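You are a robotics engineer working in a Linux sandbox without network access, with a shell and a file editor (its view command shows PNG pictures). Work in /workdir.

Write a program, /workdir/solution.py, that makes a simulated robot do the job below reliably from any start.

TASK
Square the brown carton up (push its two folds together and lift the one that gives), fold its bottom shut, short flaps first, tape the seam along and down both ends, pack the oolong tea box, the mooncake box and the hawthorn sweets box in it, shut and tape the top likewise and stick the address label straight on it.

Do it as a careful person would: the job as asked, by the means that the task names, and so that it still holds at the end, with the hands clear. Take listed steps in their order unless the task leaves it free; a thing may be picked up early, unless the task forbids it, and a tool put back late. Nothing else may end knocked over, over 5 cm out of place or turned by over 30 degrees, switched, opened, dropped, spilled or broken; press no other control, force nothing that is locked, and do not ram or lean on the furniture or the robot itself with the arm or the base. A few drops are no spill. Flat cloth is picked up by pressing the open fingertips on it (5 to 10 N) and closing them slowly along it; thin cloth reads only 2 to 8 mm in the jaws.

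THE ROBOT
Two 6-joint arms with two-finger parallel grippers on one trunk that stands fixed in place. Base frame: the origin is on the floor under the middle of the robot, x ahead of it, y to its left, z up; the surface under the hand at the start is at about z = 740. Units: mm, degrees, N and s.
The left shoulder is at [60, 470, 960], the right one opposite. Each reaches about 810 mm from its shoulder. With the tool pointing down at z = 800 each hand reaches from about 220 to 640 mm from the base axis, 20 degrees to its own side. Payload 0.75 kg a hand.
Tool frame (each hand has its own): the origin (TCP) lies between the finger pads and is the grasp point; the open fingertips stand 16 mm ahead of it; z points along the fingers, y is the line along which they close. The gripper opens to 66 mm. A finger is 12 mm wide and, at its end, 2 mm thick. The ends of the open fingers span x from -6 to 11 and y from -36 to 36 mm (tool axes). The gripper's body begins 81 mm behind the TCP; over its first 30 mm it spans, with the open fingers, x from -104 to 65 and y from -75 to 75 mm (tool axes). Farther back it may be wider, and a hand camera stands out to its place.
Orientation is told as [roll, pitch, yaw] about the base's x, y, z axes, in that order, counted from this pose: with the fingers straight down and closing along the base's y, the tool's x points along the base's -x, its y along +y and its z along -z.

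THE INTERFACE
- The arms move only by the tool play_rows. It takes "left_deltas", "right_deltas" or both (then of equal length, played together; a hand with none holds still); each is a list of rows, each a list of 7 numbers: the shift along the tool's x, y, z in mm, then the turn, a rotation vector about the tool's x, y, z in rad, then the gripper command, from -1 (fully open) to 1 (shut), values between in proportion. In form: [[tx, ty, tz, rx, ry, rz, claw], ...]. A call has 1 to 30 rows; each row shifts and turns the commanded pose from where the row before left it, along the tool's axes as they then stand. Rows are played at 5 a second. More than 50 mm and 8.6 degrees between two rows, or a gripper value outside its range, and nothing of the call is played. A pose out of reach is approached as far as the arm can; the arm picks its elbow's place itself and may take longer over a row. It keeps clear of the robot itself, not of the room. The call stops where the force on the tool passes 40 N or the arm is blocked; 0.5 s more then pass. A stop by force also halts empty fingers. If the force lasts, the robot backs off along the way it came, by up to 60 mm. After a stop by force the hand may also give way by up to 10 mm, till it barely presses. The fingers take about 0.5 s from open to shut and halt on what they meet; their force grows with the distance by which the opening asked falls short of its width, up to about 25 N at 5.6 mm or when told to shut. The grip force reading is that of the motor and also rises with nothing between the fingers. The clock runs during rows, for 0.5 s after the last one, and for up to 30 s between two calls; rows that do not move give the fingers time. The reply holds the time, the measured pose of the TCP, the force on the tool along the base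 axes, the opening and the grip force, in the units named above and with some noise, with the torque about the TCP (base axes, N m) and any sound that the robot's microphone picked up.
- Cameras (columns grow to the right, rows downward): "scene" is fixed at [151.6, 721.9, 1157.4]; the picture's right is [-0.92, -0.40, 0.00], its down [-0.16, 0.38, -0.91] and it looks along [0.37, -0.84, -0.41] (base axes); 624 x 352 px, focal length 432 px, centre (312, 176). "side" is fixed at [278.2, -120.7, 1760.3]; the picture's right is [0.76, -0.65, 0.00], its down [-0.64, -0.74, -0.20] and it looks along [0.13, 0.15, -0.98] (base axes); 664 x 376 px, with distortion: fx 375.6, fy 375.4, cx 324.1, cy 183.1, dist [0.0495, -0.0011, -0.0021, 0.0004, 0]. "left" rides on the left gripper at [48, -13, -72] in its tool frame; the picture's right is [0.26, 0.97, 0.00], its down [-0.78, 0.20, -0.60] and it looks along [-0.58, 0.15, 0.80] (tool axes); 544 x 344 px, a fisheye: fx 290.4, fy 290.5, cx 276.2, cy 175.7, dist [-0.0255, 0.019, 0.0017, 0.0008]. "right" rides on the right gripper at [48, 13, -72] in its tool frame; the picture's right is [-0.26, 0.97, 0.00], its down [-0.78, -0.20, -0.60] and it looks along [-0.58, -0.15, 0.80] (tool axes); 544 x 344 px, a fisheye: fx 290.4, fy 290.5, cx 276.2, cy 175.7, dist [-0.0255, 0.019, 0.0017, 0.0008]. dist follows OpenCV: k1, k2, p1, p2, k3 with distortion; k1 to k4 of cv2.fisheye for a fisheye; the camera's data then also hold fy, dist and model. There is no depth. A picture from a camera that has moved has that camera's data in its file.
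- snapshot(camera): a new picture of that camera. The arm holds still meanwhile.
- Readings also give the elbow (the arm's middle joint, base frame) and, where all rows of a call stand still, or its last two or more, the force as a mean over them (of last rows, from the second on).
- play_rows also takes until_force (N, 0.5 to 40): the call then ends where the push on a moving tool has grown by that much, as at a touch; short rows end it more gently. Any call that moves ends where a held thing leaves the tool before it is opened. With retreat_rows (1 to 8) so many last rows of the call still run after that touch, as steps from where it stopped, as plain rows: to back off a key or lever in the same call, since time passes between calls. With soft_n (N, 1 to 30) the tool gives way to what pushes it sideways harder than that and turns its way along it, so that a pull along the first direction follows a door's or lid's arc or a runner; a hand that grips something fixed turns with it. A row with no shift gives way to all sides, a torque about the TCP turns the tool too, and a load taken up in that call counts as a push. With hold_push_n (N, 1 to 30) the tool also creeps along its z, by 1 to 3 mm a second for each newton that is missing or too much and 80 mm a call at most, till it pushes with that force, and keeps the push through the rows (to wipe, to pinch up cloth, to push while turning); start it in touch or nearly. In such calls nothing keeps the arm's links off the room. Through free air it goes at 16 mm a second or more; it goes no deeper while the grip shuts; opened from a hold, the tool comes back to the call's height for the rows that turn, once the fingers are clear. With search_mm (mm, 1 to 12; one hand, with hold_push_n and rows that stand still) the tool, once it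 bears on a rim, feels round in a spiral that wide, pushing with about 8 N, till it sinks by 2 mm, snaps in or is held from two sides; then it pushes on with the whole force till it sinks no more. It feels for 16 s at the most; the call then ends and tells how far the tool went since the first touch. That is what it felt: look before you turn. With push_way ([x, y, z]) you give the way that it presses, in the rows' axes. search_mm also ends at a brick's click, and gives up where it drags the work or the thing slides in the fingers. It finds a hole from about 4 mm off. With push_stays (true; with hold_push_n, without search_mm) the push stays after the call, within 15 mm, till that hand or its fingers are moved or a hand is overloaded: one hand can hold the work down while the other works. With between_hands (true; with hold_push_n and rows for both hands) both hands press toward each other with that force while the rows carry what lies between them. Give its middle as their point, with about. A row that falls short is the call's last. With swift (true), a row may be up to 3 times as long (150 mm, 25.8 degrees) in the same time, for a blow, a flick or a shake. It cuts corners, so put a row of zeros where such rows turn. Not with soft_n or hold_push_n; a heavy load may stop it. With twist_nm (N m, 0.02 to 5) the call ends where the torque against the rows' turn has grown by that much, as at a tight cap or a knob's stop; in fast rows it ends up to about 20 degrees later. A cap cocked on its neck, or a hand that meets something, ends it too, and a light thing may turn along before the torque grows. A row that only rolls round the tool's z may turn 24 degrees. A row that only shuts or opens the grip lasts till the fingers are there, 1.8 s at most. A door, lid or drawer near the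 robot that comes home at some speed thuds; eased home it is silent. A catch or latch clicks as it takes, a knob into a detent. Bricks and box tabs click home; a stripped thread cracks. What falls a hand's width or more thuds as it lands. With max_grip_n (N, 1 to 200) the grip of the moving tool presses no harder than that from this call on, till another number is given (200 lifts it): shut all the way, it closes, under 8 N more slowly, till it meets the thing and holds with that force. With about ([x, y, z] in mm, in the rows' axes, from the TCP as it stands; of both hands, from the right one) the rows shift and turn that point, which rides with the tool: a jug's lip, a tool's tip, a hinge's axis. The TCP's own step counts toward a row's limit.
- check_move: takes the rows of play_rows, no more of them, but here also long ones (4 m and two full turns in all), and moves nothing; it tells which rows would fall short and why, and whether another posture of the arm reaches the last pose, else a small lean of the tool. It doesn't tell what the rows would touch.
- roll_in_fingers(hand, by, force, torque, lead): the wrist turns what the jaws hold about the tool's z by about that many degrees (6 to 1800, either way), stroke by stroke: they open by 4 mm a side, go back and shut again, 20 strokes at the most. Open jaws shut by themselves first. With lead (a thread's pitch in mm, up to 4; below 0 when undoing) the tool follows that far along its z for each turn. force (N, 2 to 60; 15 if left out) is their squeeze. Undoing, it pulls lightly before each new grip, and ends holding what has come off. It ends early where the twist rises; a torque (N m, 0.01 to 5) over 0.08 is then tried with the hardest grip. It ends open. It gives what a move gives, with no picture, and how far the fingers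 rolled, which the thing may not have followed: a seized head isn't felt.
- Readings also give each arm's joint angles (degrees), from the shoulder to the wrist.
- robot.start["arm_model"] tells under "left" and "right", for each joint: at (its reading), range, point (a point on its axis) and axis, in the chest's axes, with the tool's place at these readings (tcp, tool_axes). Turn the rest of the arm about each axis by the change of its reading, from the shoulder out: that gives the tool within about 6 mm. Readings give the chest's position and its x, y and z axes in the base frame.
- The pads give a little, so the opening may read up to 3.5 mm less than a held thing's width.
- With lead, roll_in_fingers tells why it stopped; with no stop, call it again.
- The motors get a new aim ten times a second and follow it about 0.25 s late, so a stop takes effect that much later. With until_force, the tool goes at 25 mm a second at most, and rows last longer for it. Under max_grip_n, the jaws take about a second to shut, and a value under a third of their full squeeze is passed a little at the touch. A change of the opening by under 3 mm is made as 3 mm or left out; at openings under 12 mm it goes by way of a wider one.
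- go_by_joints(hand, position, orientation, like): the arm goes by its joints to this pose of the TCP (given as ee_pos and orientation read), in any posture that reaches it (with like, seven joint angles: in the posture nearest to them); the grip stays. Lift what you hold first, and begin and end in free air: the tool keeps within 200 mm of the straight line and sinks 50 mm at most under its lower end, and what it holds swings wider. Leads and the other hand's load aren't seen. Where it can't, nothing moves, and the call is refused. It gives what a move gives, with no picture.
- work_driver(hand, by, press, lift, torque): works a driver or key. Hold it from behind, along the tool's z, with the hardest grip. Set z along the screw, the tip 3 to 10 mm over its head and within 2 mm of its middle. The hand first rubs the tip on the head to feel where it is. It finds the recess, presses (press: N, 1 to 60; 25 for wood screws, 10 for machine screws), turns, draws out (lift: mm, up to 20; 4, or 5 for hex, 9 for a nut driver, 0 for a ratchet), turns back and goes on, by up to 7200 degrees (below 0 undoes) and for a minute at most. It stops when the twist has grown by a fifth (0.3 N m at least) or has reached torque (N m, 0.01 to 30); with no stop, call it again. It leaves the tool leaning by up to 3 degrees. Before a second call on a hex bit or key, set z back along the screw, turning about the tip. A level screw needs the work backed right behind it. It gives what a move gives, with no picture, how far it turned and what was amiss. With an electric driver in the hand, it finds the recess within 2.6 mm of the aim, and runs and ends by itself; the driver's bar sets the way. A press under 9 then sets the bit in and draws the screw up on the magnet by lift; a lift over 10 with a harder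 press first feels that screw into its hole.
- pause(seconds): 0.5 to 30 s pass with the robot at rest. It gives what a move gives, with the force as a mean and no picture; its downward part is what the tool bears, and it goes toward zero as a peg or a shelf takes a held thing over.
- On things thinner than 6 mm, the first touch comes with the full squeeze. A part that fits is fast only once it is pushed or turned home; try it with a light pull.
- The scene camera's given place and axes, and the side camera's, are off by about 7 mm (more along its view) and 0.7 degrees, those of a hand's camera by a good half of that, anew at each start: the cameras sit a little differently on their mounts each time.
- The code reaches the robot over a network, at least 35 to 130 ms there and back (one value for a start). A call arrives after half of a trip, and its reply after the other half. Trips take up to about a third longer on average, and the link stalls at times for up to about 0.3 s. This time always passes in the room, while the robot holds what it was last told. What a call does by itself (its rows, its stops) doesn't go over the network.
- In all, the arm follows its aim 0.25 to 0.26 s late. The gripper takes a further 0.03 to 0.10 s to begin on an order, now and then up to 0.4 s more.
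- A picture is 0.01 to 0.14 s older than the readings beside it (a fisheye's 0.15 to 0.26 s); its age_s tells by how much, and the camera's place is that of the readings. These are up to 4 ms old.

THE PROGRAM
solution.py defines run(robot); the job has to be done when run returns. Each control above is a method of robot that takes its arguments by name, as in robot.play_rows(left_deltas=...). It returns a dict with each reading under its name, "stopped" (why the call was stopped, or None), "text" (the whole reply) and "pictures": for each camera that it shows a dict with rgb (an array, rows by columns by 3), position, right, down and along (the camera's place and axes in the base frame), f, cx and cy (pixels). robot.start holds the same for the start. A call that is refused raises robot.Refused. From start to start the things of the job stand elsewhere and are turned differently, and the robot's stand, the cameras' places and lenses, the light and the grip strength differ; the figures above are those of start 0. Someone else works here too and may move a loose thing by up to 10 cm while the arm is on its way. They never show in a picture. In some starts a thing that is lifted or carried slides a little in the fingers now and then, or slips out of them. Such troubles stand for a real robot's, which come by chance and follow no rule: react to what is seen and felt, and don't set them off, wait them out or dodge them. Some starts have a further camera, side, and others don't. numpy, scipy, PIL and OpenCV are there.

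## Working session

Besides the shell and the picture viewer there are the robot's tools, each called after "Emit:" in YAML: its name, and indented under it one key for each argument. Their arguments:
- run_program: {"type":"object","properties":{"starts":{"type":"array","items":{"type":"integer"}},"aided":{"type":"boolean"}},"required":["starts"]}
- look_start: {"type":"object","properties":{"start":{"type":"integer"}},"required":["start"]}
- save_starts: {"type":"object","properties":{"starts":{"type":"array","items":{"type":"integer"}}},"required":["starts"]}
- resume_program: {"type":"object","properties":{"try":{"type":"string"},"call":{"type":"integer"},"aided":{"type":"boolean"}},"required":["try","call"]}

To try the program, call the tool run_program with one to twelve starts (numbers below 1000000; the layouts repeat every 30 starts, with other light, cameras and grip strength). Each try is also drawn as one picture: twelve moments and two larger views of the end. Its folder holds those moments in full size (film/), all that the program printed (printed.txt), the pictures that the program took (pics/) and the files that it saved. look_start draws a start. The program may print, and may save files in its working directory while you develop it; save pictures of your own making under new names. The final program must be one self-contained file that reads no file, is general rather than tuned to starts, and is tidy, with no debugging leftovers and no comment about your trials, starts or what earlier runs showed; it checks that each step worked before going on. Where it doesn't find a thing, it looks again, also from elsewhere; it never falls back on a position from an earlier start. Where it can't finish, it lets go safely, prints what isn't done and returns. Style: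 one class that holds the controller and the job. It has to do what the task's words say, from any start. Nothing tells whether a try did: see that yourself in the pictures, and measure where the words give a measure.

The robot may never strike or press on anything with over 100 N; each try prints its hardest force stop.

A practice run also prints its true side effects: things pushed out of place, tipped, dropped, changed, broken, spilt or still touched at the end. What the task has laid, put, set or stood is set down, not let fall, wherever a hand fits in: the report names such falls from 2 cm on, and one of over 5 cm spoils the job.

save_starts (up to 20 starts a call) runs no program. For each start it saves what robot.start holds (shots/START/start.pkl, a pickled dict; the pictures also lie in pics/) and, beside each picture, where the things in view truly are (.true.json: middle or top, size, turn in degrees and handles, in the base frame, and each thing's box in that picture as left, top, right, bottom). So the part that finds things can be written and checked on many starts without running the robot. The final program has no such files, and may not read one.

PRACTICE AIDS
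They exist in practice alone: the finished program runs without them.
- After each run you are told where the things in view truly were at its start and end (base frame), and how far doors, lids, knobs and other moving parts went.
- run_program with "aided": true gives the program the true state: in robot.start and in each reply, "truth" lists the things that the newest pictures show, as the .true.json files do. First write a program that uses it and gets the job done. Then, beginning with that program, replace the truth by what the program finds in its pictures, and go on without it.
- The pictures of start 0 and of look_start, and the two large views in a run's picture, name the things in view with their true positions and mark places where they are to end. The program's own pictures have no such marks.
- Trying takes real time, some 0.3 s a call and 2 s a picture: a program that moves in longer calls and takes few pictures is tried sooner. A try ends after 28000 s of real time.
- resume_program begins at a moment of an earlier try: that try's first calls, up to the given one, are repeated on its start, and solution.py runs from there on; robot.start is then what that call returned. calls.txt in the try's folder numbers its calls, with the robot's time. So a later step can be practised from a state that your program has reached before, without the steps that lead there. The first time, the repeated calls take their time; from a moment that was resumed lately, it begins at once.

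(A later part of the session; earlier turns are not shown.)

```bash
cd /workdir; cat dev/src/50_carton.py
```

```text
    # -------------------------------------------------------------------- the opened carton

    def find_carton(self, form, guesses, hands=HANDS):
        """Finds the opened carton, whose shape is form(*angles), from guesses (x, y, heading, *angles).

        An angle that is guessed as 90 or 180 is held there.
        """
        def finder(views):
            found = []
            for moved, guess in itertools.product((False, True), guesses):
                if moved:
                    guess = search_near(views, form(*guess[3:]), guess, CARTON_COLOURS)
                spread = (15, 15, 8, *np.where(np.isin(guess[3:].round(1), (90, 180)), .001, 10))
                found.append(fit(lambda v: placed(form(*v[3:]), v), guess, spread, views, CARTON_COLOURS))
                if found[-1][1] > .85 or len(found) >= len(guesses) and max(entry[1] for entry in found) > .7:
                    break
            values, support = max(found, key=lambda entry: entry[1])
            return (form(*values[3:]), values) if support > .6 else None

        self.things['carton'] = self.insist(finder, 'carton', hands)
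        return self.things['carton'][1]

    def find_standing(self, *flaps, near=None, hands=HANDS):
        """Finds the standing carton. flaps are guesses of its upper flaps' angles."""
        near = self.things['carton'][1] if near is None else near
        return self.find_carton(lambda *upper: standing_carton(self.level, upper),
                                [vec(*near[:3], *upper) for upper in flaps or [near[3:]]], hands)

    def square(self):
        """Opens the flat or half open carton into a tube."""
        if self.things['carton'][0] is FLAT:
            self.lay_out()
            flat = self.things['carton'][1]
            self.things['carton'] = lying_carton(2), vec(*placed(-70 * AHEAD, flat)[:2], flat[2], 0)
        self.raise_walls(self.things['carton'][1], *[(10, 33), (7, 29), (13, 37)][self.attempt % 3])

    def is_square(self):
        shape, pose = self.things['carton']
        if shape is not FLAT:
            pushed = vec(*placed(130 * AHEAD, pose)[:2], pose[2], 88)
            corner = self.find_carton(lying_carton, [pushed, *(vec(*pose[:3], angle) for angle in (2, 25, 50))])[3]
            if 8 < corner < 140:
                return corner > 82
        self.find_again('carton')
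        return False

    def raise_walls(self, pose, left_tilt, right_tilt):
        """Pushes the two folds together, swings the one that gives up, and presses it well past the square."""
        across, start = heading(pose[2]), pose[3]
        ground = {hand: 0 for hand in HANDS}

        def spoke(angle):
            return across * cos(angle) + UP * sin(angle)

        def fingers(angle, gap=0, lift=0, squeeze=0, swing=0, weight=0):
            """Late in the swing the left hand pushes the lower wall on, under the fold."""
            push = swing * spoke(angle + 90) - squeeze * spoke(angle)
            slid = 140 * max(0, cos(75) - cos(angle))
            tilts = (np.interp(angle, (30, 80, 115), (left_tilt, 28, 46)),
                     np.interp(angle, (30, 60, 90, 115), (right_tilt, 45, 35, 15)))
            height = 12 * sin(tilts[0]) + np.interp(angle, (0, 45, 75), (0, 2, 12))
            foot = placed(vec(slid - 100 - gap - 3 * sin(angle), 0, height + lift), pose)
            fold = placed(vec(slid + 100, 0, 3 + 5 * cos(angle) + lift), pose) + (140 + gap) * spoke(angle)
            block = -push * (1, 1, 0) + min(3, slid) * across - np.interp(angle, (20, 60), (5, 0)) * UP * (lift == 0)
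            return {LEFT: tip_aim(foot + ground[LEFT], facing(pose[2], tilts[0]), opening(20), block, -1),
                    RIGHT: tip_aim(fold + ground[RIGHT], facing(pose[2] + 180, tilts[1]), opening(20), push - UP * weight, -1)}

        def both(*stages):
            return {hand: [stage[hand] for stage in stages] for hand in HANDS}

        def swinging(*angles):
            return both(*(fingers(angle, 0, 0, np.interp(angle, (20, 60, 90, 115), (20, 13, 9, 12)),
                                  np.interp(angle, (80, 115), (5, 8))) for angle in angles))

        def gripped():
            """Whether the carton is between the hands: a finger that has slipped off runs ahead."""
            return (self.lag(LEFT) - self.lag(RIGHT)) @ across < 38

        def pressing(angles, weight):
            """From where the right hand is, past the square, along the arc of the fold."""
            place = self.pose(RIGHT)[0]
            first = 90 + np.degrees(np.arccos(np.clip((place[2] - TABLE - 22) / 140, .7, .95)))
            return [aim(place + 140 * (spoke(angle) - spoke(first)), push=-weight * UP) for angle in angles]

        self.travel(fingers(start, 14, 100))
        self.go(both(fingers(start, 14, 15)), rest=1)
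        self.settle(*HANDS, within=2)
        self.go(both(fingers(start, 14, -5)), CREEP, rest=2)
        ground.update({hand: UP * (np.clip(self.lag(hand)[2], 0, 9) - 7) for hand in (HANDS if start < 4 else (LEFT,))})
        self.go(both(fingers(start, 14, weight=3), fingers(start, squeeze=6, weight=4),
                     fingers(start, squeeze=20 if start < 10 else 12, weight=4)), CREEP, rest=1)
        if (gripped() and self.move(swinging(start + 6, start + 14, start + 22), CREEP, rest=1) and gripped()
                and self.move(swinging(*np.linspace(min(start + 30, 117), 117, 10)), 55, rest=1)):
            self.move({RIGHT: [aim(self.pose(RIGHT)[0], push=-12 * UP)]}, CREEP)
            self.move({LEFT: [self.shifted(LEFT, rise * UP - back * across, push=NO_PUSH)
                              for rise, back in ((0, 0), (5, 30), (110, 125))]}, SLOW)
            self.move({RIGHT: pressing((134,), 12)}, CREEP, rest=1)
            self.bear({RIGHT: -14 * UP})
            self.wait(18)
            self.move({RIGHT: [*pressing((125, 112, 100), 4), aim(push=NO_PUSH)]}, CREEP)
            self.go({RIGHT: [self.shifted(RIGHT, 30 * UP + 15 * across), self.shifted(RIGHT, 70 * UP + 120 * across)]})
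        else:
            self.move({hand: [self.shifted(hand, 15 * UP - 30 * SIDE[hand] * across, push=NO_PUSH),
                              self.shifted(hand, 120 * UP - 60 * SIDE[hand] * across)] for hand in HANDS}, SLOW)

    def stand_up(self):
        """Pinches the upper flap of the lying carton and sets the carton on its far end."""
        pose = self.things['carton'][1]
        start = vec(*placed(70 * cos(pose[3]) * AHEAD, pose)[:2], wrap(pose[2] + 180))
        skew = np.clip(55 - start[2], -18, 18)
        grip = frame(vec(sin(skew), 0, -cos(skew)), -LEFTWARD)

        def holding(tipped, lead=0, lift=0, back=0, claw=None):
            spot = STANDING_POSE + (start - STANDING_POSE) * tipped / 90
            middle = placed(UP * (ON_FLAPS * cos(tipped) + 73 * sin(tipped) + lift), spot)
            axes = turn(UP, spot[2]) @ turn(AHEAD, lead - tipped) @ grip
            flap = turn(UP, spot[2]) @ turn(AHEAD, -tipped) @ vec(0, -71.5, LONG_HINGE + 24)
            return aim(middle + flap - back * axes[:, 2] * (1, 1, tipped < 45), axes, claw)

        steep = np.interp(start[0], (380, 425), (9, 0))  # to stay over the shelf
        self.travel({LEFT: holding(90, 30 + steep / 2, 90, 100, OPEN)})
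        self.go({LEFT: [holding(90, 24 + steep / 2, 12, 95), holding(90, 18 + steep, 5, 45)]})
        self.go({LEFT: [holding(90, 10 + steep, 2)]}, SLOW, rest=1)
        self.settle(LEFT, within=2)
        self.pinch(LEFT)
        self.go({LEFT: [holding(tipped, steep * tipped / 90, 30) for tipped in range(75, -1, -15)]})
        self.go({LEFT: [holding(0, 2, -1)]}, CREEP, rest=1)
        self.go({LEFT: [aim(claw=opening(36))]}, rest=2)
        self.go({LEFT: [self.shifted(LEFT, -95 * self.goal[LEFT]['axes'][:, 2])]})

    def pinch(self, hand):
        self.go({hand: [aim(claw=SHUT)]}, rest=5, max_grip_n=200)
        if not self.holds(hand, 4, 2):
            raise RuntimeError('the flap is not between the fingers')

    def is_standing(self):
        """Whether the carton stands on its open flaps, or still lies."""
        lying, self.level = self.things['carton'][1], ON_FLAPS
        pose = self.find_carton(lambda *angles: standing_carton(ON_FLAPS, angles) if angles[1:] else lying_carton(*angles),
                                [vec(*STANDING_POSE, *STRAIGHT), lying, vec(*STANDING_POSE - (0, 0, 180), lying[3])])
        return len(pose) > 4

    def at_flap(self, wall, angle, radius, gap, along=0):
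        """A point gap outside an upper flap that stands at an angle, and the flap's outward normal.

        wall is the outward direction of the flap's wall in the carton's axes.
        """
        pose = self.things['carton'][1]
        half, hinge = (100, SHORT_HINGE) if wall[0] else (70, LONG_HINGE)
        normal = wall * cos(angle) + UP * sin(angle)
        point = wall * (half - radius * sin(angle)) + UP * (self.level + hinge + radius * cos(angle))
        point = point + gap * normal + along * (LEFTWARD if wall[0] else AHEAD)
        return placed(point, pose), turn(UP, pose[2]) @ normal

    def place_carton(self, target):
        """Pinches the left flap of the standing carton and moves the carton to a pose.

        A flap that is spread wide is lifted by the closing fingers, which keeps the hand off the shelf.
        """
        for _ in range(4):
            pose = self.things['carton'][1]
            if norm(pose[:2] - target[:2]) < 12 and abs(pose[2] - target[2]) < 4:
                return
            angle = pose[5] + np.clip(-45 - pose[5], 0, 17)
            axes = turn(UP, pose[2]) @ turn(AHEAD, angle) @ facing(180, 0)
            place, _ = self.at_flap(LEFTWARD, angle, 35, 1.5)
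            self.travel({LEFT: aim(place - 110 * axes[:, 2], axes, OPEN)})
            self.go({LEFT: [aim(place - 60 * axes[:, 2])]})
            self.go({LEFT: [aim(place)]}, SLOW, rest=1)
            self.pinch(LEFT)
            swing = turn(UP, target[2] - pose[2])
            end = placed(0 * UP, target) + swing @ (place - placed(0 * UP, pose))
            self.go({LEFT: [aim(place + 6 * UP), aim(end + 6 * UP, swing @ axes), aim(end)]}, SLOW, rest=1)
            self.go({LEFT: [aim(claw=opening(50))]}, rest=2)
            self.go({LEFT: [self.shifted(LEFT, -90 * self.goal[LEFT]['axes'][:, 2])]})
            self.find_standing(near=vec(*target, *pose[3:]))
        raise RuntimeError('the carton does not come into place')

    def fold_short_flaps(self, hold):
        """Folds both short flaps in as far as they go and holds them there, so that they stay level."""
        angle_of = self.things['carton'][1][2]

        def finger(hand, angle, radius=50, gap=5, force=0):
            tilt = np.interp(angle, (95, 140), (25, 13))
            place, normal = self.at_flap(SIDE[hand] * AHEAD, angle, radius, gap, -20)
            axes = turn(UP, angle_of) @ turn(LEFTWARD, tilt * SIDE[hand]) @ facing(-90, 12)
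            return tip_aim(place, axes, SHUT, -force * normal)

        self.travel({hand: finger(hand, 0, 130, 40) for hand in HANDS})
        self.go({hand: [finger(hand, 0, 48, 25)] for hand in HANDS})
        self.go({hand: [finger(hand, 0, 48), *(finger(hand, angle, force=7) for angle in range(13, 144, 13))]
                 for hand in HANDS}, SLOW, rest=1)
        self.go({hand: [finger(hand, 146, force=11)] for hand in HANDS}, SLOW)
        self.wait(hold)
        self.go({hand: [finger(hand, 130), finger(hand, 105), finger(hand, 80), finger(hand, 30, 110)]
                 for hand in HANDS})

    def fold_long_flaps(self):
        """Folds both long flaps shut and leaves the right hand holding them down astride the seam."""
        pose = self.things['carton'][1]
        start = {LEFT: pose[5], RIGHT: pose[3]}
        axes = {LEFT: facing(pose[2] - 110, 45), RIGHT: facing(pose[2] + 40, 45)}

        def finger(hand, angle, radius=52, gap=0, force=0):
            gap += 8 + np.interp(angle, (-60, -20, 0), (8, 0, 0))
            place, normal = self.at_flap(SIDE[hand] * LEFTWARD, angle, radius, gap, 68)
            return tip_aim(place, axes[hand], SHUT, -force * normal)

        self.travel({hand: finger(hand, start[hand], 105, 60) for hand in HANDS})
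        self.go({hand: [finger(hand, start[hand], gap=25)] for hand in HANDS})
        self.go({hand: [finger(hand, start[hand]),
                        *(finger(hand, angle, force=max(4, angle / 10)) for angle in np.linspace(start[hand], 90, 11)[1:])]
                 for hand in HANDS}, SLOW, rest=1)
        self.bear({hand: -9 * UP for hand in HANDS})
        if max(self.pose(hand)[0][2] - finger(hand, 90)['place'][2] for hand in HANDS) > 9:
            raise RuntimeError('the long flaps do not lie flat')
        self.go({RIGHT: [self.shifted(RIGHT, 9 * UP, push=NO_PUSH), self.astride(HOLD_AT, 0, 9), aim()]}, CREEP)
        self.go({RIGHT: [self.astride(HOLD_AT, 15)]}, CREEP, rest=1)
        self.go({LEFT: [self.shifted(LEFT, 100 * UP + 60 * heading(pose[2] + 90), push=NO_PUSH)]})

    def astride(self, along, force, lift=0):
        """The waypoint of the right hand with a fingertip on each side of the seam."""
        pose = self.things['carton'][1]
        return tip_aim(placed(vec(along, 0, self.level + ON_BOTTOM + lift), pose), facing(pose[2] + 40, 45),
                       opening(60), -force * UP, 1)

    def turn_over(self):
        """Pushes the carton clear of the shelf and rolls it on by quarter turns, squeezed between its long walls.

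        The right hand's shut fingers are the pivot. The left hand's two fingertips bear and turn
        the carton, for which they must stand nearly square on its wall.
        """
        pose = self.things['carton'][1]
        start, done = pose[:3], 90 if len(pose) == 4 and pose[3] > 45 else 0

        def squeezing(hand, rolled, wrist=0, lift=0, gap=0, force=0, pushed=1):
            spot = start + (ROLLING_POSE - start) * pushed
            if hand == LEFT:
                tilt = 52 + 31 * pushed
                axes = turn(UP, spot[2]) @ turn(LEFTWARD, wrist) @ facing(-90, tilt)
            else:
                tilt, axes = 52, facing(90 + spot[2] / 8, 52)
            place = vec(0, SIDE[hand] * (73 + gap + 6 * cos(tilt)), pivot_height(rolled) + lift + 13 * (1 - pushed))
            push = -force * SIDE[hand] * heading(spot[2] + 90)
            return tip_aim(placed(place, spot), axes, OPEN if hand == LEFT else SHUT, push)

        def both(*stages):
            return {hand: [squeezing(hand, *stage) for stage in stages] for hand in HANDS}

        near = squeezing(LEFT, done, lift=60, gap=45, pushed=0)
        self.travel({RIGHT: squeezing(RIGHT, done, lift=90, gap=50, pushed=0)})
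        self.by_joints(LEFT, inverse(LEFT, near['place'], near['axes'], ROLLING_POSTURE))
        self.go(both((done, 0, 0, 15, 0, 0)))
        self.go(both(*((done, 0, 0, 0, 4, pushed) for pushed in (0, .3, .6)), (done, 0, 0, 0, 2), (done, 0, 0, 12)), CREEP)
        for first in range(done, 180, 90):
            last = first + 90
            self.go(both((first, 0, 0, 15), (first, first, 0, 12)), rest=1)
            self.settle(*HANDS, within=2)
            self.go(both((first, first), (first, first, 0, 0, SQUEEZE)), CREEP, rest=1)
            self.go(both(*((first + part, first - part, 20, 0, SQUEEZE) for part in range(0, 91, 15))), SLOW)
            self.go(both((last, first - 90, -2, 0, SQUEEZE), (last, first - 90), (last, first - 90, 0, 15)), CREEP)
        self.go(both((180, 0, 70, 35, 0, .8), (180, 0, 140, 50, 0, .6)))

    def is_upright(self):
        """Whether the carton stands on its taped bottom, or on an end wall, or still on its open flaps."""
        guesses = [vec(*ROLLING_POSE, rolled) for rolled in (180, 90, 0)]
        pose = self.find_carton(rolled_carton, [*guesses, vec(*self.things['carton'][1][:3], 0)])
        if pose[3] > 135:
            self.level = ON_BOTTOM
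            self.things['carton'] = standing_carton(ON_BOTTOM, STRAIGHT), vec(*pose[:3], *STRAIGHT)
        return pose[3] > 135

    def spread_flaps(self):
        """Bends both long flaps outward, so that a hand fits into the carton."""
        def finger(hand, angle, radius=52, gap=0, force=0):
            gap += np.interp(angle, (-20, 0), (4, 9))
            place, normal = self.at_flap(SIDE[hand] * LEFTWARD, angle, radius, -gap)
            axes = facing(self.things['carton'][1][2] + 90 + 90 * SIDE[hand], 32, np.interp(angle, (-100, -40), (-18, 0)))
            return tip_aim(place, axes, SHUT, force * normal)

        self.place_carton(WORK_POSE)
        bends = np.linspace(-12, -106 - 12 * min(self.attempt, 2), 9)
        self.travel({hand: finger(hand, 0, 130, 10) for hand in HANDS})
        self.go({hand: [finger(hand, 0, gap=10)] for hand in HANDS}, SLOW)
        self.go({hand: [finger(hand, 0), *(finger(hand, angle, force=9) for angle in bends)] for hand in HANDS},
                SLOW, rest=1)
        self.wait(4)
        self.go({hand: [finger(hand, -95), finger(hand, -70), finger(hand, -45), finger(hand, -35, 130)] for hand in HANDS})

    def is_spread(self):
        pose = self.find_standing(*((right, 0, left, 0) for right, left in [(-60, -60), (-35, -35), (-60, 0), (0, -60), (0, 0)]))
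        return max(pose[3], pose[5]) < -50
```

```bash
cd /workdir; cat dev/src/70_pack.py dev/src/80_label.py; cat dev/s.sh dev/p.sh; cat solution.py
```

```text
    # ------------------------------------------------------------------------------ packing

    def packing_grip(self, name):
        """An upright grip on the middle of a box that lies flat, with the box moved first if it has none."""
        for _ in range(6):
            self.find_again(name)
            for grip in self.box_grips(name, (PACKING_TILT,)):
                if abs(grip[1][0]) < 1:
                    return grip
            self.shift_box(name, norm(PLAN - PACKING_POSE[RIGHT][:2]) < 250)
        raise RuntimeError(f'there is no way to take the {name}')

    def find_packed(self, name, views):
        """Where views show a box inside the carton, in the carton's frame, or None."""
        colour, size = BOXES[name]
        floor = FLOOR + PACKED_AT[name][1]
        spots = corners(np.arange(-95, 96, 5), np.arange(-65, 66, 5), (floor + size[2],))
        points = placed(spots, self.things['carton'][1])
        seen = max((lookup(view['colour'], project(view, points), UNSEEN) == colour for view in views), key=np.sum)
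        return spots[seen].mean(0) if 25 * seen.sum() > size[0] * size[1] / 4 else None

    def pack_box(self, name):
        """Sets a box down across the carton.

        The hand only just fits between the short flaps, so for a place off the middle it leans toward the middle.
        """
        grip = self.packing_grip(name)
        hand = grip[0]
        self.place_carton(PACKING_POSE[hand])
        pose = self.things['carton'][1]
        along, rest = PACKED_AT[name]
        _, width, height = np.ptp(self.things[name][0], axis=(0, 1))
        if rest:
            along = np.clip(np.mean([spot[0] for spot in self.packed.values()]), -8, 8)

        def inside(side, lift):
            axes = turn(UP, pose[2]) @ turn(LEFTWARD, -PACKING_ROLL * np.sign(PACKED_AT[name][0]))
            return aim(placed(vec(along, 3 * side, FLOOR + rest + height + lift), pose),
                       axes @ facing(90 * side, PACKING_TILT))

        def roll(waypoint):
            return inverse(hand, waypoint['place'], waypoint['axes'])[5]

        taking = roll(self.gripping(grip, self.things[name][1]))
        side = min((1, -1), key=lambda side: abs(roll(inside(side, 0)) - taking) + 9 * max(0, abs(roll(inside(side, 0))) - 160))
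        above = 190 - FLOOR - rest
        raised = self.gripping(grip, (*PARKING[hand], self.things[name][1][2]), 195)
        if not self.take_box(name, grip):
            raise RuntimeError(f'the {name} is not in the hand')
        self.travel({hand: raised})
        self.travel({hand: inside(side, above)})
        self.go({hand: [inside(side, 95)]}, SLOW, rest=1)
        self.settle(hand)
        self.go({hand: [inside(side, 2)]}, CREEP, rest=1)
        self.release(hand, width - 2, above)

    def is_packed(self, name):
        """Whether a box is in the carton, or else on the table."""
        self.find_standing()

        def finder(views):
            spot = self.find_packed(name, views)
            return self.find_box(name, views) if spot is None else (None, spot)

        shape, place = self.insist(finder, name)
        if shape is None:
            self.packed[name] = place
            del self.things[name]
        return shape is None
    # -------------------------------------------------------------------------------- label

    def pinching(self, place, angle, tilt, claw=None):
        """A waypoint of the right hand with one finger over the other, pointing to a heading and tilted down."""
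        return aim(place, turn(UP, angle) @ turn(LEFTWARD, tilt) @ frame(AHEAD, -UP), claw)

    def take_label(self):
        """Pinches the label's free end and draws the label off its feeder."""
        self.find_again('feeder')
        pose = self.things['feeder'][1]

        def at(along, lift, claw=None):
            return self.pinching(placed(vec(along - 55, 0, 75 + lift), pose), pose[2], 16, claw)

        start = at(-45, 110)
        self.go({RIGHT: [aim(claw=opening(30))]})
        self.by_joints(RIGHT, inverse(RIGHT, start['place'], start['axes'], LABEL_POSTURE))
        self.go({RIGHT: [at(-40, 4)]}, SLOW, rest=1)
        self.settle(RIGHT)
        self.go({RIGHT: [at(0, 2)]}, CREEP, rest=1)
        self.settle(RIGHT)
        self.go({RIGHT: [aim(claw=SHUT)]}, rest=5, max_grip_n=200)
        self.go({RIGHT: [at(-40, 10), at(-100, 35)]}, CREEP)
        self.go({RIGHT: [at(-100, 140)]})

    def stick_label(self):
        """Lays the label on the carton, far end first. The left hand holds it while the right one lets go."""
        pose = self.things['carton'][1]
        top = 2 * ON_BOTTOM

        def laying(angle, lift=0):
            place = placed(vec(57 - 113 * cos(angle), LABEL_ASIDE, top + 113 * sin(angle) + lift), pose)
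            return self.pinching(place, pose[2], 24)

        def pressing(along, lift, force=0):
            return tip_aim(placed(vec(along, LABEL_ASIDE, top + lift), pose), facing(pose[2] - 90, 25), opening(0), -force * UP, 1)

        self.go({RIGHT: [laying(42, 25)]}, rest=2)
        self.settle(RIGHT, within=2)
        self.travel({LEFT: pressing(25, 130)})
        self.go({RIGHT: [laying(angle) for angle in (42, 32, 22, 14, 7)]}, CREEP, rest=1)
        self.go({LEFT: [pressing(25, 15)]})
        self.go({LEFT: [pressing(25, 0), pressing(25, 0, 12)]}, CREEP, rest=1)
        self.go({RIGHT: [aim(claw=opening(12))]}, rest=2)
        self.go({RIGHT: [self.shifted(RIGHT, 5 * UP - 60 * heading(pose[2]))]}, CREEP)
        self.go({RIGHT: [self.shifted(RIGHT, 110 * UP - 20 * heading(pose[2]))]})
        self.retire(RIGHT)
        for along in (-10, -45, 45):
            self.go({LEFT: [self.shifted(LEFT, 25 * UP, push=NO_PUSH), pressing(along, 20)]}, SLOW)
            self.go({LEFT: [pressing(along, 0), pressing(along, 0, 10)]}, CREEP, rest=2)
        self.go({LEFT: [pressing(45, 100)]})

    def label(self):
        self.take_label()
        self.stick_label()

    def is_labelled(self):
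        """Whether the label lies on the carton, parallel to the seam."""
        pose = self.find_standing(FOLDED)
        shape = LABEL + UP * (2 * ON_BOTTOM - 76)
        for post in [REST, *ELSEWHERE]:
            guess = vec(*placed(LABEL_ASIDE * LEFTWARD, pose)[:2], pose[2])
            seen, support = fit(lambda v: placed(shape, v), guess, (15, 15, 10), self.look_from(post), (WHITE,))
            if support > .5:
                return abs(seen[2] - pose[2]) < 10
        return False
#!/bin/bash
# summary of the last N runs: s.sh N
for d in $(ls -d /workdir/runs/* | tail -${1:-1}); do echo "--- $(basename $d)"; grep -E "^(FAIL|NOT YET|GAVE|CRASH|While|Not done|== call|  File|[A-Za-z]+Error)|!!" $d/printed.txt | grep -v "\['heard: [rip, snap]*'\]" | sed -E 's/== call ([0-9]+) t=([0-9]+) (.*)/[\1 \3]/; s/ the / /g; s/  +/ /g' | cut -c1-${2:-230} | awk '/^\[/{printf "%s ",$0; n=1; next}{if(n)print ""; n=0; print}END{print ""}'; done
#!/bin/bash
# compact print of the last run: p.sh [first [last]]
f=$(ls -d /workdir/runs/* | tail -1)/printed.txt; [ -n "$RUN" ] && f=$(ls -d /workdir/runs/$RUN /workdir/runs/$RUN* 2>/dev/null | head -1)/printed.txt
python3 - "$f" "${1:-0}" "${2:-9999}" <<'P'
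import sys,re
L=open(sys.argv[1]).read().replace('\n      T ','  T ').split('\n'); n=0; last=[]
for l in L:
    m=re.search(r'(?:#|== call )(\d+)',l)
    if m: n=int(m.group(1))
    if '  T ' in l:
        a,*ts=l.split('  T '); l=' T '.join([a]+[t for t in ts if t not in last]); last=ts
    if l.strip() and int(sys.argv[2])<=n<=int(sys.argv[3]): print(re.sub(r'  +',' ',l.replace('-0 ','0 '))[:260])
P
import sys; sys.path.insert(0,'/workdir/dev')
from wrap import *
def run(robot):
    P=begin(robot); whole(P)
```

```bash
cd /workdir; ls runs/105_start7 runs/105_start7/film; RUN=105_start7 dev/p.sh 93 180
```

```text
runs/105_start7:
calls.txt
film
film.png
pics
printed.txt
solution.py
views007.pkl
views010.pkl
views013.pkl
views016.pkl
views019.pkl
views022.pkl
views025.pkl
views030.pkl
views035.pkl
views038.pkl
views054.pkl
views075.pkl
views092.pkl
views105.pkl
views116.pkl
views127.pkl
views131.pkl
views133.pkl
views145.pkl
views189.pkl
views194.pkl
views199.pkl
views204.pkl
views209.pkl
views214.pkl
views219.pkl
views232.pkl
views236.pkl
views240.pkl
views244.pkl
views248.pkl
views262.pkl
views267.pkl
views272.pkl
views277.pkl
views282.pkl
views287.pkl
views292.pkl
views305.pkl
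views309.pkl
views313.pkl
views317.pkl
views321.pkl
views335.pkl
views340.pkl
views345.pkl
views350.pkl
views355.pkl
views360.pkl
views365.pkl
views378.pkl
views382.pkl
views386.pkl
views390.pkl
views394.pkl
views408.pkl
views413.pkl
views418.pkl
views423.pkl
views428.pkl
views433.pkl
views438.pkl
views451.pkl
views455.pkl
views459.pkl
views463.pkl
views467.pkl
views481.pkl
views486.pkl
views491.pkl
views496.pkl
views501.pkl
views506.pkl
views511.pkl
views524.pkl
views528.pkl
views532.pkl
views536.pkl
views540.pkl
views554.pkl
views559.pkl
views564.pkl
views569.pkl
views574.pkl
views579.pkl
views584.pkl

runs/105_start7/film:
00_0s.png
01_224s.png
02_357s.png
03_453s.png
04_513s.png
05_552s.png
06_588s.png
07_620s.png
08_649s.png
09_675s.png
10_685s.png
11_721s.png
== call 93 t=156 stand it on end T 300 93 861 y-99 t90 lw=90
 fit find_carton [352.1 43.2 46.4 -0.8 -0.8 -2.9 -1.6] 0.89
 fit find_carton [348.7 41.2 46.4 -0.7 81.5 -0.9 86.6] 0.91
 fit find_carton [346.3 45.4 47.2 90. 90. 90. 90. ] 0.85
 fit find_gun [437.4 355.4 12.5] 0.69
 fit take_gun [438.4 355.6 11.9] 0.86
 fit gauge_gun [ 4.4 -0. 2.2 -4.1 1.5 -0. ] 0.79
 #149 w 23.4 a 0 T roller [-117 -15 -79] believed [-93 -14 -74] rot [-1 0 7] carton [3 3 1]
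 !!#151 ['heard: rip']
 #151 w 22.7 a 0 T roller [-119 -10 -7] believed [-98 -15 -2] rot [-3 -2 6] carton [3 3 1]
 !!#154 ['heard: rip']
 #155 w 21.8 a 0 T roller [-86 1 12] believed [-85 -10 9] rot [-5 -3 0] carton [3 3 1]
 !!#159 ['heard: rip, rip']
 #159 w 21.8 a 0 T roller [-31 2 11] believed [-30 -12 10] rot [-4 -3 0] carton [3 1 1]
 !!#161 ['heard: rip']
 #161 w 21.8 a 0 T roller [29 -2 11] believed [27 -13 10] rot [-3 -2 -1] carton [3 1 1]
 !!#163 ['heard: rip, rip']
 #163 w 21.8 a 0 T roller [87 1 12] believed [86 -12 10] rot [-5 -2 -0] carton [3 1 1]
 !!#168 ['heard: rip, rip']
 #168 w 22.1 a 0 T roller [119 8 -67] believed [108 -21 -51] rot [2 -9 -5] carton [3 1 1]
 !!#170 ['heard: snap']
 !!#173 ['stopped in row 6 (left hand): the held thing left the tool; the commanded pose is now the measured one']
FAIL #173 shut and tape the bottom RuntimeError('the arm was stopped (stopped in row 6 (left hand): the held thing left the tool; the commanded pose is now the measured one)') [('seal', 1636), ('return_gun', 1577), ('go', 669)]
 #173 l 458 341 975 lag 0 0 0 F 1 -1 2 w 0.0 || r 296 -10 1020 lag 0 0 0 F 1 0 -2 w 59.5 T 294 94 861 y-133 t90 kb=90 fb=90 lb=92 lw=89 rb=92
Trying to shut and tape the bottom: the arm was stopped (stopped in row 6 (left hand): the held thing left the tool; the commanded pose is now the measured one)
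 fit find_carton [346.4 42.6 46.8 90. 90. 90. 90. ] 0.86
 fit find_gun [ 414.6 -317.4 326.4] 0.20
 fit find_gun [ 454.7 -297.5 233.6] 0.17
 fit find_gun [ 456.8 -293.4 244.4] 0.24
 fit find_gun [ 444.7 -359.5 77.4] 0.23
 fit find_gun [ 472. -312. 220.9] 0.17
```

```bash
cd /workdir; ls runs/105_start7/pics | sed -n 60,110p | tr '\n' ' '; sed -n 165,176p runs/105_start7/calls.txt | cut -c1-200; cat dev/mont.py; RUN=105_start16 dev/p.sh 195 212;  RUN=105_start16 dev/p.sh 478 530
```

```text
060_left.png 061_right.json 061_right.png 063_scene.json 063_scene.png 064_side.json 064_side.png 089_left.json 089_left.png 090_right.json 090_right.png 091_scene.json 091_scene.png 092_side.json 092_side.png 108_left.json 108_left.png 109_right.json 109_right.png 110_scene.json 110_scene.png 111_side.json 111_side.png 123_left.json 123_left.png 124_right.json 124_right.png 125_scene.json 125_scene.png 126_side.json 126_side.png 136_left.json 136_left.png 137_right.json 137_right.png 138_scene.json 138_scene.png 139_side.json 139_side.png 149_left.json 149_left.png 150_scene.json 150_scene.png 151_side.json 151_side.png 153_left.json 153_left.png 154_scene.json 154_scene.png 155_side.json 155_side.png 165 294.0 s play_rows
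166 295.9 s play_rows
167 300.9 s play_rows
168 304.9 s play_rows
169 304.9 s snapshot
170 307.7 s play_rows
171 309.3 s play_rows
172 314.3 s play_rows
173 316.0 s play_rows
174 317.5 s pause
175 318.7 s play_rows
176 320.0 s play_rows
import sys,cv2,numpy as np
out,cols,w=sys.argv[1],int(sys.argv[2]),int(sys.argv[3]); ims=[]
for f in sys.argv[4:]:
    im=cv2.imread(f); im=cv2.resize(im,(w,int(im.shape[0]*w/im.shape[1])),interpolation=cv2.INTER_CUBIC if w>im.shape[1] else cv2.INTER_AREA)
    cv2.putText(im,f.split('/')[-1][:-4],(4,16),0,0.5,(0,255,255),1); ims.append(im)
H=max(i.shape[0] for i in ims); ims=[np.pad(i,((0,H-i.shape[0]),(0,0),(0,0))) for i in ims]
while len(ims)%cols: ims.append(np.zeros_like(ims[0]))
cv2.imwrite(out,np.vstack([np.hstack(ims[i:i+cols]) for i in range(0,len(ims),cols)]))
 !!#195 ['heard: rip, rip']
 #195 w 21.8 a 0 T roller [-31 2 11] believed [-30 -11 9] rot [-3 -1 -1] carton [-3 -2 1]
 !!#197 ['heard: rip']
 #197 w 21.8 a 0 T roller [25 -3 11] believed [27 -13 9] rot [-1 -2 -1] carton [-3 -2 1]
 !!#199 ['heard: rip']
 #199 w 21.8 a 0 T roller [83 -5 12] believed [84 -13 9] rot [-1 -1 -1] carton [-3 -2 1]
 !!#202 ['heard: rip']
 !!#204 ['heard: rip']
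 #204 w 22.8 a 0 T roller [115 -14 -76] believed [108 -24 -52] rot [5 -5 -8] carton [-3 -2 1]
 !!#206 ['heard: snap']
 !!#209 ['heard: thud', 'stopped in row 7 (left hand): the held thing left the tool; the commanded pose is now the measured one']
FAIL #209 shut and tape the bottom RuntimeError('the arm was stopped (stopped in row 7 (left hand): the held thing left the tool; the commanded pose is now the measured one)') [('seal', 1636), ('return_gun', 1577), ('go', 669)]
 #209 l 467 383 947 lag 0 0 0 F 0 0 2 w 0.0 || r 294 -11 1020 lag 0 0 0 F 1 1 -1 w 59.4 T 287 85 861 y-132 t90 kb=90 fb=90 ft=3 lb=90 lw=87 rb=90
Trying to shut and tape the bottom: the arm was stopped (stopped in row 7 (left hand): the held thing left the tool; the commanded pose is now the measured one)
 fit find_carton [341.6 40.4 48.6 90. 90. 90. 90. ] 0.89
 fit find_gun [330.1 278. 330.5] 0.71
 !!#489 ['stopped in row 7 (left hand): the held thing left the tool; the commanded pose is now the measured one']
 fit find_gun [431.7 388.5 15.1] 0.69
 fit take_gun [433.4 388.4 14.5] 0.92
 fit gauge_gun [ 7.4 0.6 0.5 -4.9 1.5 0. ] 0.83
 !!#514 ['heard: rip']
 #514 w 23.4 a 0 T roller [-115 -8 -79] believed [-88 -13 -75] rot [-1 0 8] carton [-5 -3 -1]
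 !!#516 ['heard: rip, snap, rip']
 #516 w 22.4 a 0 T roller [-114 1 -16] believed [-95 -12 -14] rot [-8 -1 4] carton [-4 -3 -1]
 !!#520 ['heard: rip']
 #520 w 22.1 a 0 T roller [-111 1 -1] believed [-98 -2 6] rot [-1 0 2] carton [-4 -2 -2]
 !!#524 ['heard: snap']
 #524 w 22.8 a 0 T roller [-126 81 -8] believed [-34 2 -13] rot [-8 -14 5] carton [44 -60 -26]
FAIL #525 shut and tape the top RuntimeError('the roller has left the carton') [('seal', 1635), ('lay_tape', 1561), ('tape_seam', 1533)]
 #525 l 336 9 1026 lag -6 -2 -24 F 0 -7 -2 w 22.8 || r 398 1 861 lag 3 -4 -2 F -1 -1 7 w 29.7 T 382 79 792 y22 t90 kb=90 kt=90 fb=90 ft=46 lb=89 lt=90 lw=88 rb=89 rt=90
Trying to shut and tape the top: the roller has left the carton
 fit find_carton [412.7 23.8 26.2 90. 90. 90. 90. ] 0.56
 fit find_carton [412.7 23.8 26.2 90. 90. 90. 90. ] 0.56
 fit find_carton [412.7 24.9 27.3 72.1 86.7 54.5 67.2] 0.64
 fit find_carton [397.7 31.3 38.7 45.8 86.9 -8.5 84.7] 0.18
 fit find_carton [396.8 34.8 41.9 32.6 86.2 -29.2 83.6] 0.19
 fit find_carton [413.3 21.8 24.2 43.4 86.6 -30.4 84.7] 0.71
 fit find_carton [384.4 44.4 50.4 -66. 83.6 -67. 84.5] 0.16
 fit find_gun [438.5 398. 15.1] 0.73
```

```bash
cd /workdir; grep -v '^$' runs/105_start7/printed.txt | tail -8 | cut -c1-300; ls runs/105_start7/pics | tail -n +111 | grep png | head -30 | tr '\n' ' '; grep -l "held thing left" runs/*/printed.txt; grep -h "held thing left" runs/*/printed.txt | grep '!!' | cut -c1-150
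```

```text
    fit find_gun [ 457.2 -293.2  243.8] 0.24
    fit find_gun [ 445.4 -359.5   78.2] 0.24
    fit find_gun [ 465.8 -297.3  234.2] 0.18
FAIL #584 check shut and tape the bottom RuntimeError('the gun is not to be seen') [('is_sealed', 1645), ('find_again', 986), ('insist', 799)]
  #584  l 428 405 1077 lag 3 -1 -5 F 5 -1 2 w 65.9 || r 425 -407 1078 lag -0 -1 -4 F 5 1 2 w 65.6
      T 294 94 861 y-133 t90 kb=90 fb=90 lb=92 lw=89 rb=92
Checking on the attempt to shut and tape the bottom: the gun is not to be seen
GAVE UP shut and tape the bottom
157_left.png 171_scene.png 176_scene.png 178_scene.png 182_scene.png 186_scene.png 188_scene.png 190_scene.png 195_scene.png 213_left.png 214_right.png 215_scene.png 216_side.png 218_left.png 219_right.png 220_scene.png 221_side.png 223_left.png 224_right.png 225_scene.png 226_side.png 228_left.png 229_right.png 230_scene.png 231_side.png 233_left.png 234_right.png 235_scene.png 236_side.png 238_left.png runs/059_start7/printed.txt
runs/060_start7/printed.txt
runs/061_start7/printed.txt
runs/081_start7/printed.txt
runs/084_start4/printed.txt
runs/088_start1/printed.txt
runs/093_start16/printed.txt
runs/100_start4/printed.txt
runs/105_start16/printed.txt
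runs/105_start7/printed.txt
   !!#185 ['stopped in row 8 (left hand): the held thing left the tool; the commanded pose is now the measured one']
   !!#186 ['stopped in row 7 (left hand): the held thing left the tool; the commanded pose is now the measured one']
   !!#210 ['heard: thud', 'stopped in row 1 (left hand): the held thing left the tool; the commanded pose is now the measured one']
   !!#537 ['heard: thud', 'stopped in row 4 (left hand): the held thing left the tool; the commanded pose is now the measured one']
   !!#581 ['heard: thud', 'stopped in row 27 (left hand): the held thing left the tool; the commanded pose is now the measured one']
   !!#274 ['stopped in row 10 (left hand): the held thing left the tool; the commanded pose is now the measured one']
   !!#292 ['stopped in row 9 (left hand): the held thing left the tool; the commanded pose is now the measured one']
   !!#44 ['stopped in row 5 (right hand): the held thing left the tool; the commanded pose is now the measured one']
   !!#188 ['stopped in row 6 (left hand): the held thing left the tool; the commanded pose is now the measured one']
   !!#209 ['heard: thud', 'stopped in row 7 (left hand): the held thing left the tool; the commanded pose is now the measured one']
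   !!#489 ['stopped in row 7 (left hand): the held thing left the tool; the commanded pose is now the measured one']
   !!#173 ['stopped in row 6 (left hand): the held thing left the tool; the commanded pose is now the measured one']
```

View /workdir/runs/105_start7/film.png

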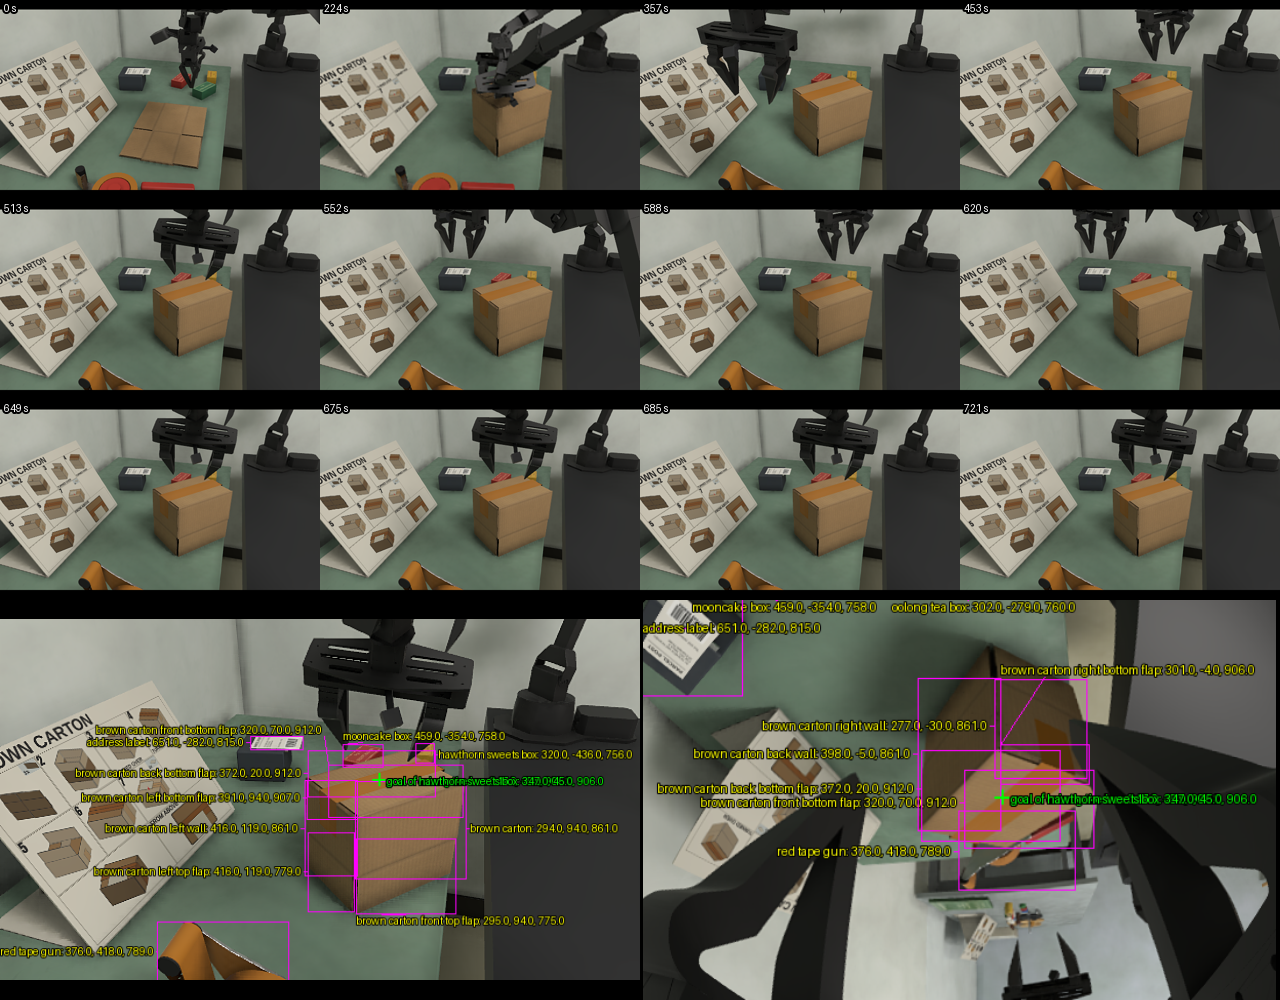

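```bash
cd /workdir; for r in 059_start7 060_start7 061_start7 081_start7 084_start4 088_start1 093_start16 100_start4; do echo "-- $r"; grep -B2 -A3 "!!.*held thing left" runs/$r/printed.txt | cut -c1-260 | grep -v '^$'; done
```

```text
-- 059_start7
    fit find_gun [436.5 355.4  12.6] 0.70
    fit take_gun [438.1 355.7  11.9] 0.86
   !!#185 ['stopped in row 8 (left hand): the held thing left the tool; the commanded pose is now the measured one']
    fit find_gun [451.  334.1  14.6] 0.70
    fit take_gun [452.8 334.4  13.6] 0.88
  #205 lay_tape:1376 l 253 166 973 lag 1 0 1 F 2 -4 -4 w 21.8
-- 060_start7
    fit find_gun [436.5 355.3  12.5] 0.68
    fit take_gun [438.3 355.1  11.7] 0.85
   !!#186 ['stopped in row 7 (left hand): the held thing left the tool; the commanded pose is now the measured one']
    fit find_gun [443.  345.8  11.3] 0.67
    fit take_gun [444.6 346.   10.6] 0.85
  #208 lay_tape:1390 l 250 124 1155 lag 0 -2 0 F 2 -4 -1 w 21.8
-- 061_start7
   firm w 21.8 f 26.9 tcp in gun x -55 z -12 droop 45 lag [3. 1. 3.] foot 733.0 [-4.5, 0.5, -2.3]
   up w 13.1 f 0.1 tcp in gun x -234 z 78 droop 45 lag [-0.  3.  4.] foot 733.0 [-0.1, 0.7, -1.9]
   !!#210 ['heard: thud', 'stopped in row 1 (left hand): the held thing left the tool; the commanded pose is now the measured one']
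FAIL RuntimeError('the arm was stopped (stopped in row 1 (left hand): the held thing left the tool; the commanded pose is now the measured one)')
-- 081_start7
      T roller [121.  15. -81.] model [102.   2. -61.] lean 64/72 side 4 carton [-2. -1.] top 52.0
   !!#534 ['heard: snap']
   !!#537 ['heard: thud', 'stopped in row 4 (left hand): the held thing left the tool; the commanded pose is now the measured one']
FAIL tape RuntimeError('the arm was stopped (stopped in row 4 (left hand): the held thing left the tool; the commanded pose is now the measured one)') [18, 1478, 646]
-- 084_start4
    fit find_gun [475.  412.7  12.3] 0.90
    fit take_gun [477.1 413.   11.4] 0.81
   !!#581 ['heard: thud', 'stopped in row 27 (left hand): the held thing left the tool; the commanded pose is now the measured one']
FAIL #582 shut and tape the bottom RuntimeError('the arm was stopped (stopped in row 27 (left hand): the held thing left the tool; the commanded pose is now the measured one)') [('lay_tape', 1452), ('gauge_gun', 1427), ('travel', 710), ('go', 648)]
  #582  l 347 206 1114 lag -0 -0 0 F -0 1 0 w 0.0 || r 438 27 932 lag -1 -2 2 F -4 -6 9 w 60.9
      T 339 28 861 y-124 t90 kb=90 fb=90 lb=90 lw=87 rb=90
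-- 088_start1
    fit find_gun [476.6 479.4   4.9] 0.79
    fit take_gun [477.2 477.7   5.4] 0.83
   !!#274 ['stopped in row 10 (left hand): the held thing left the tool; the commanded pose is now the measured one']
    fit find_gun [486.5 456.4   9.3] 0.68
    fit take_gun [487.2 455.6   8.9] 0.83
   !!#292 ['stopped in row 9 (left hand): the held thing left the tool; the commanded pose is now the measured one']
    fit find_gun [498.2 437.2   7.5] 0.80
    fit take_gun [498.9 436.1   6.8] 0.84
    fit gauge_gun [ 7.7  0.4  3.1 -3.8  2.2  0. ] 0.81
-- 093_start16
      T 489 154 742 y-89 t0 
    fit take_box [ 389.5 -134.7   42.7] 0.78
   !!#44 ['stopped in row 5 (right hand): the held thing left the tool; the commanded pose is now the measured one']
    fit find_box [ 387.7 -137.1   43.9] 0.60
    fit find_box [400.5 -81.   97. ] 0.37
    fit find_box [ 387.6 -134.9   36. ] 0.35
-- 100_start4
      T roller [-73 -7 11] believed [-74 -19 13] rot [0 -3 -0] carton [-4 5 -0]
   !!#186 ['heard: rip, snap']
   !!#188 ['stopped in row 6 (left hand): the held thing left the tool; the commanded pose is now the measured one']
FAIL RuntimeError('the arm was stopped (stopped in row 6 (left hand): the held thing left the tool; the commanded pose is now the measured one)')
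```

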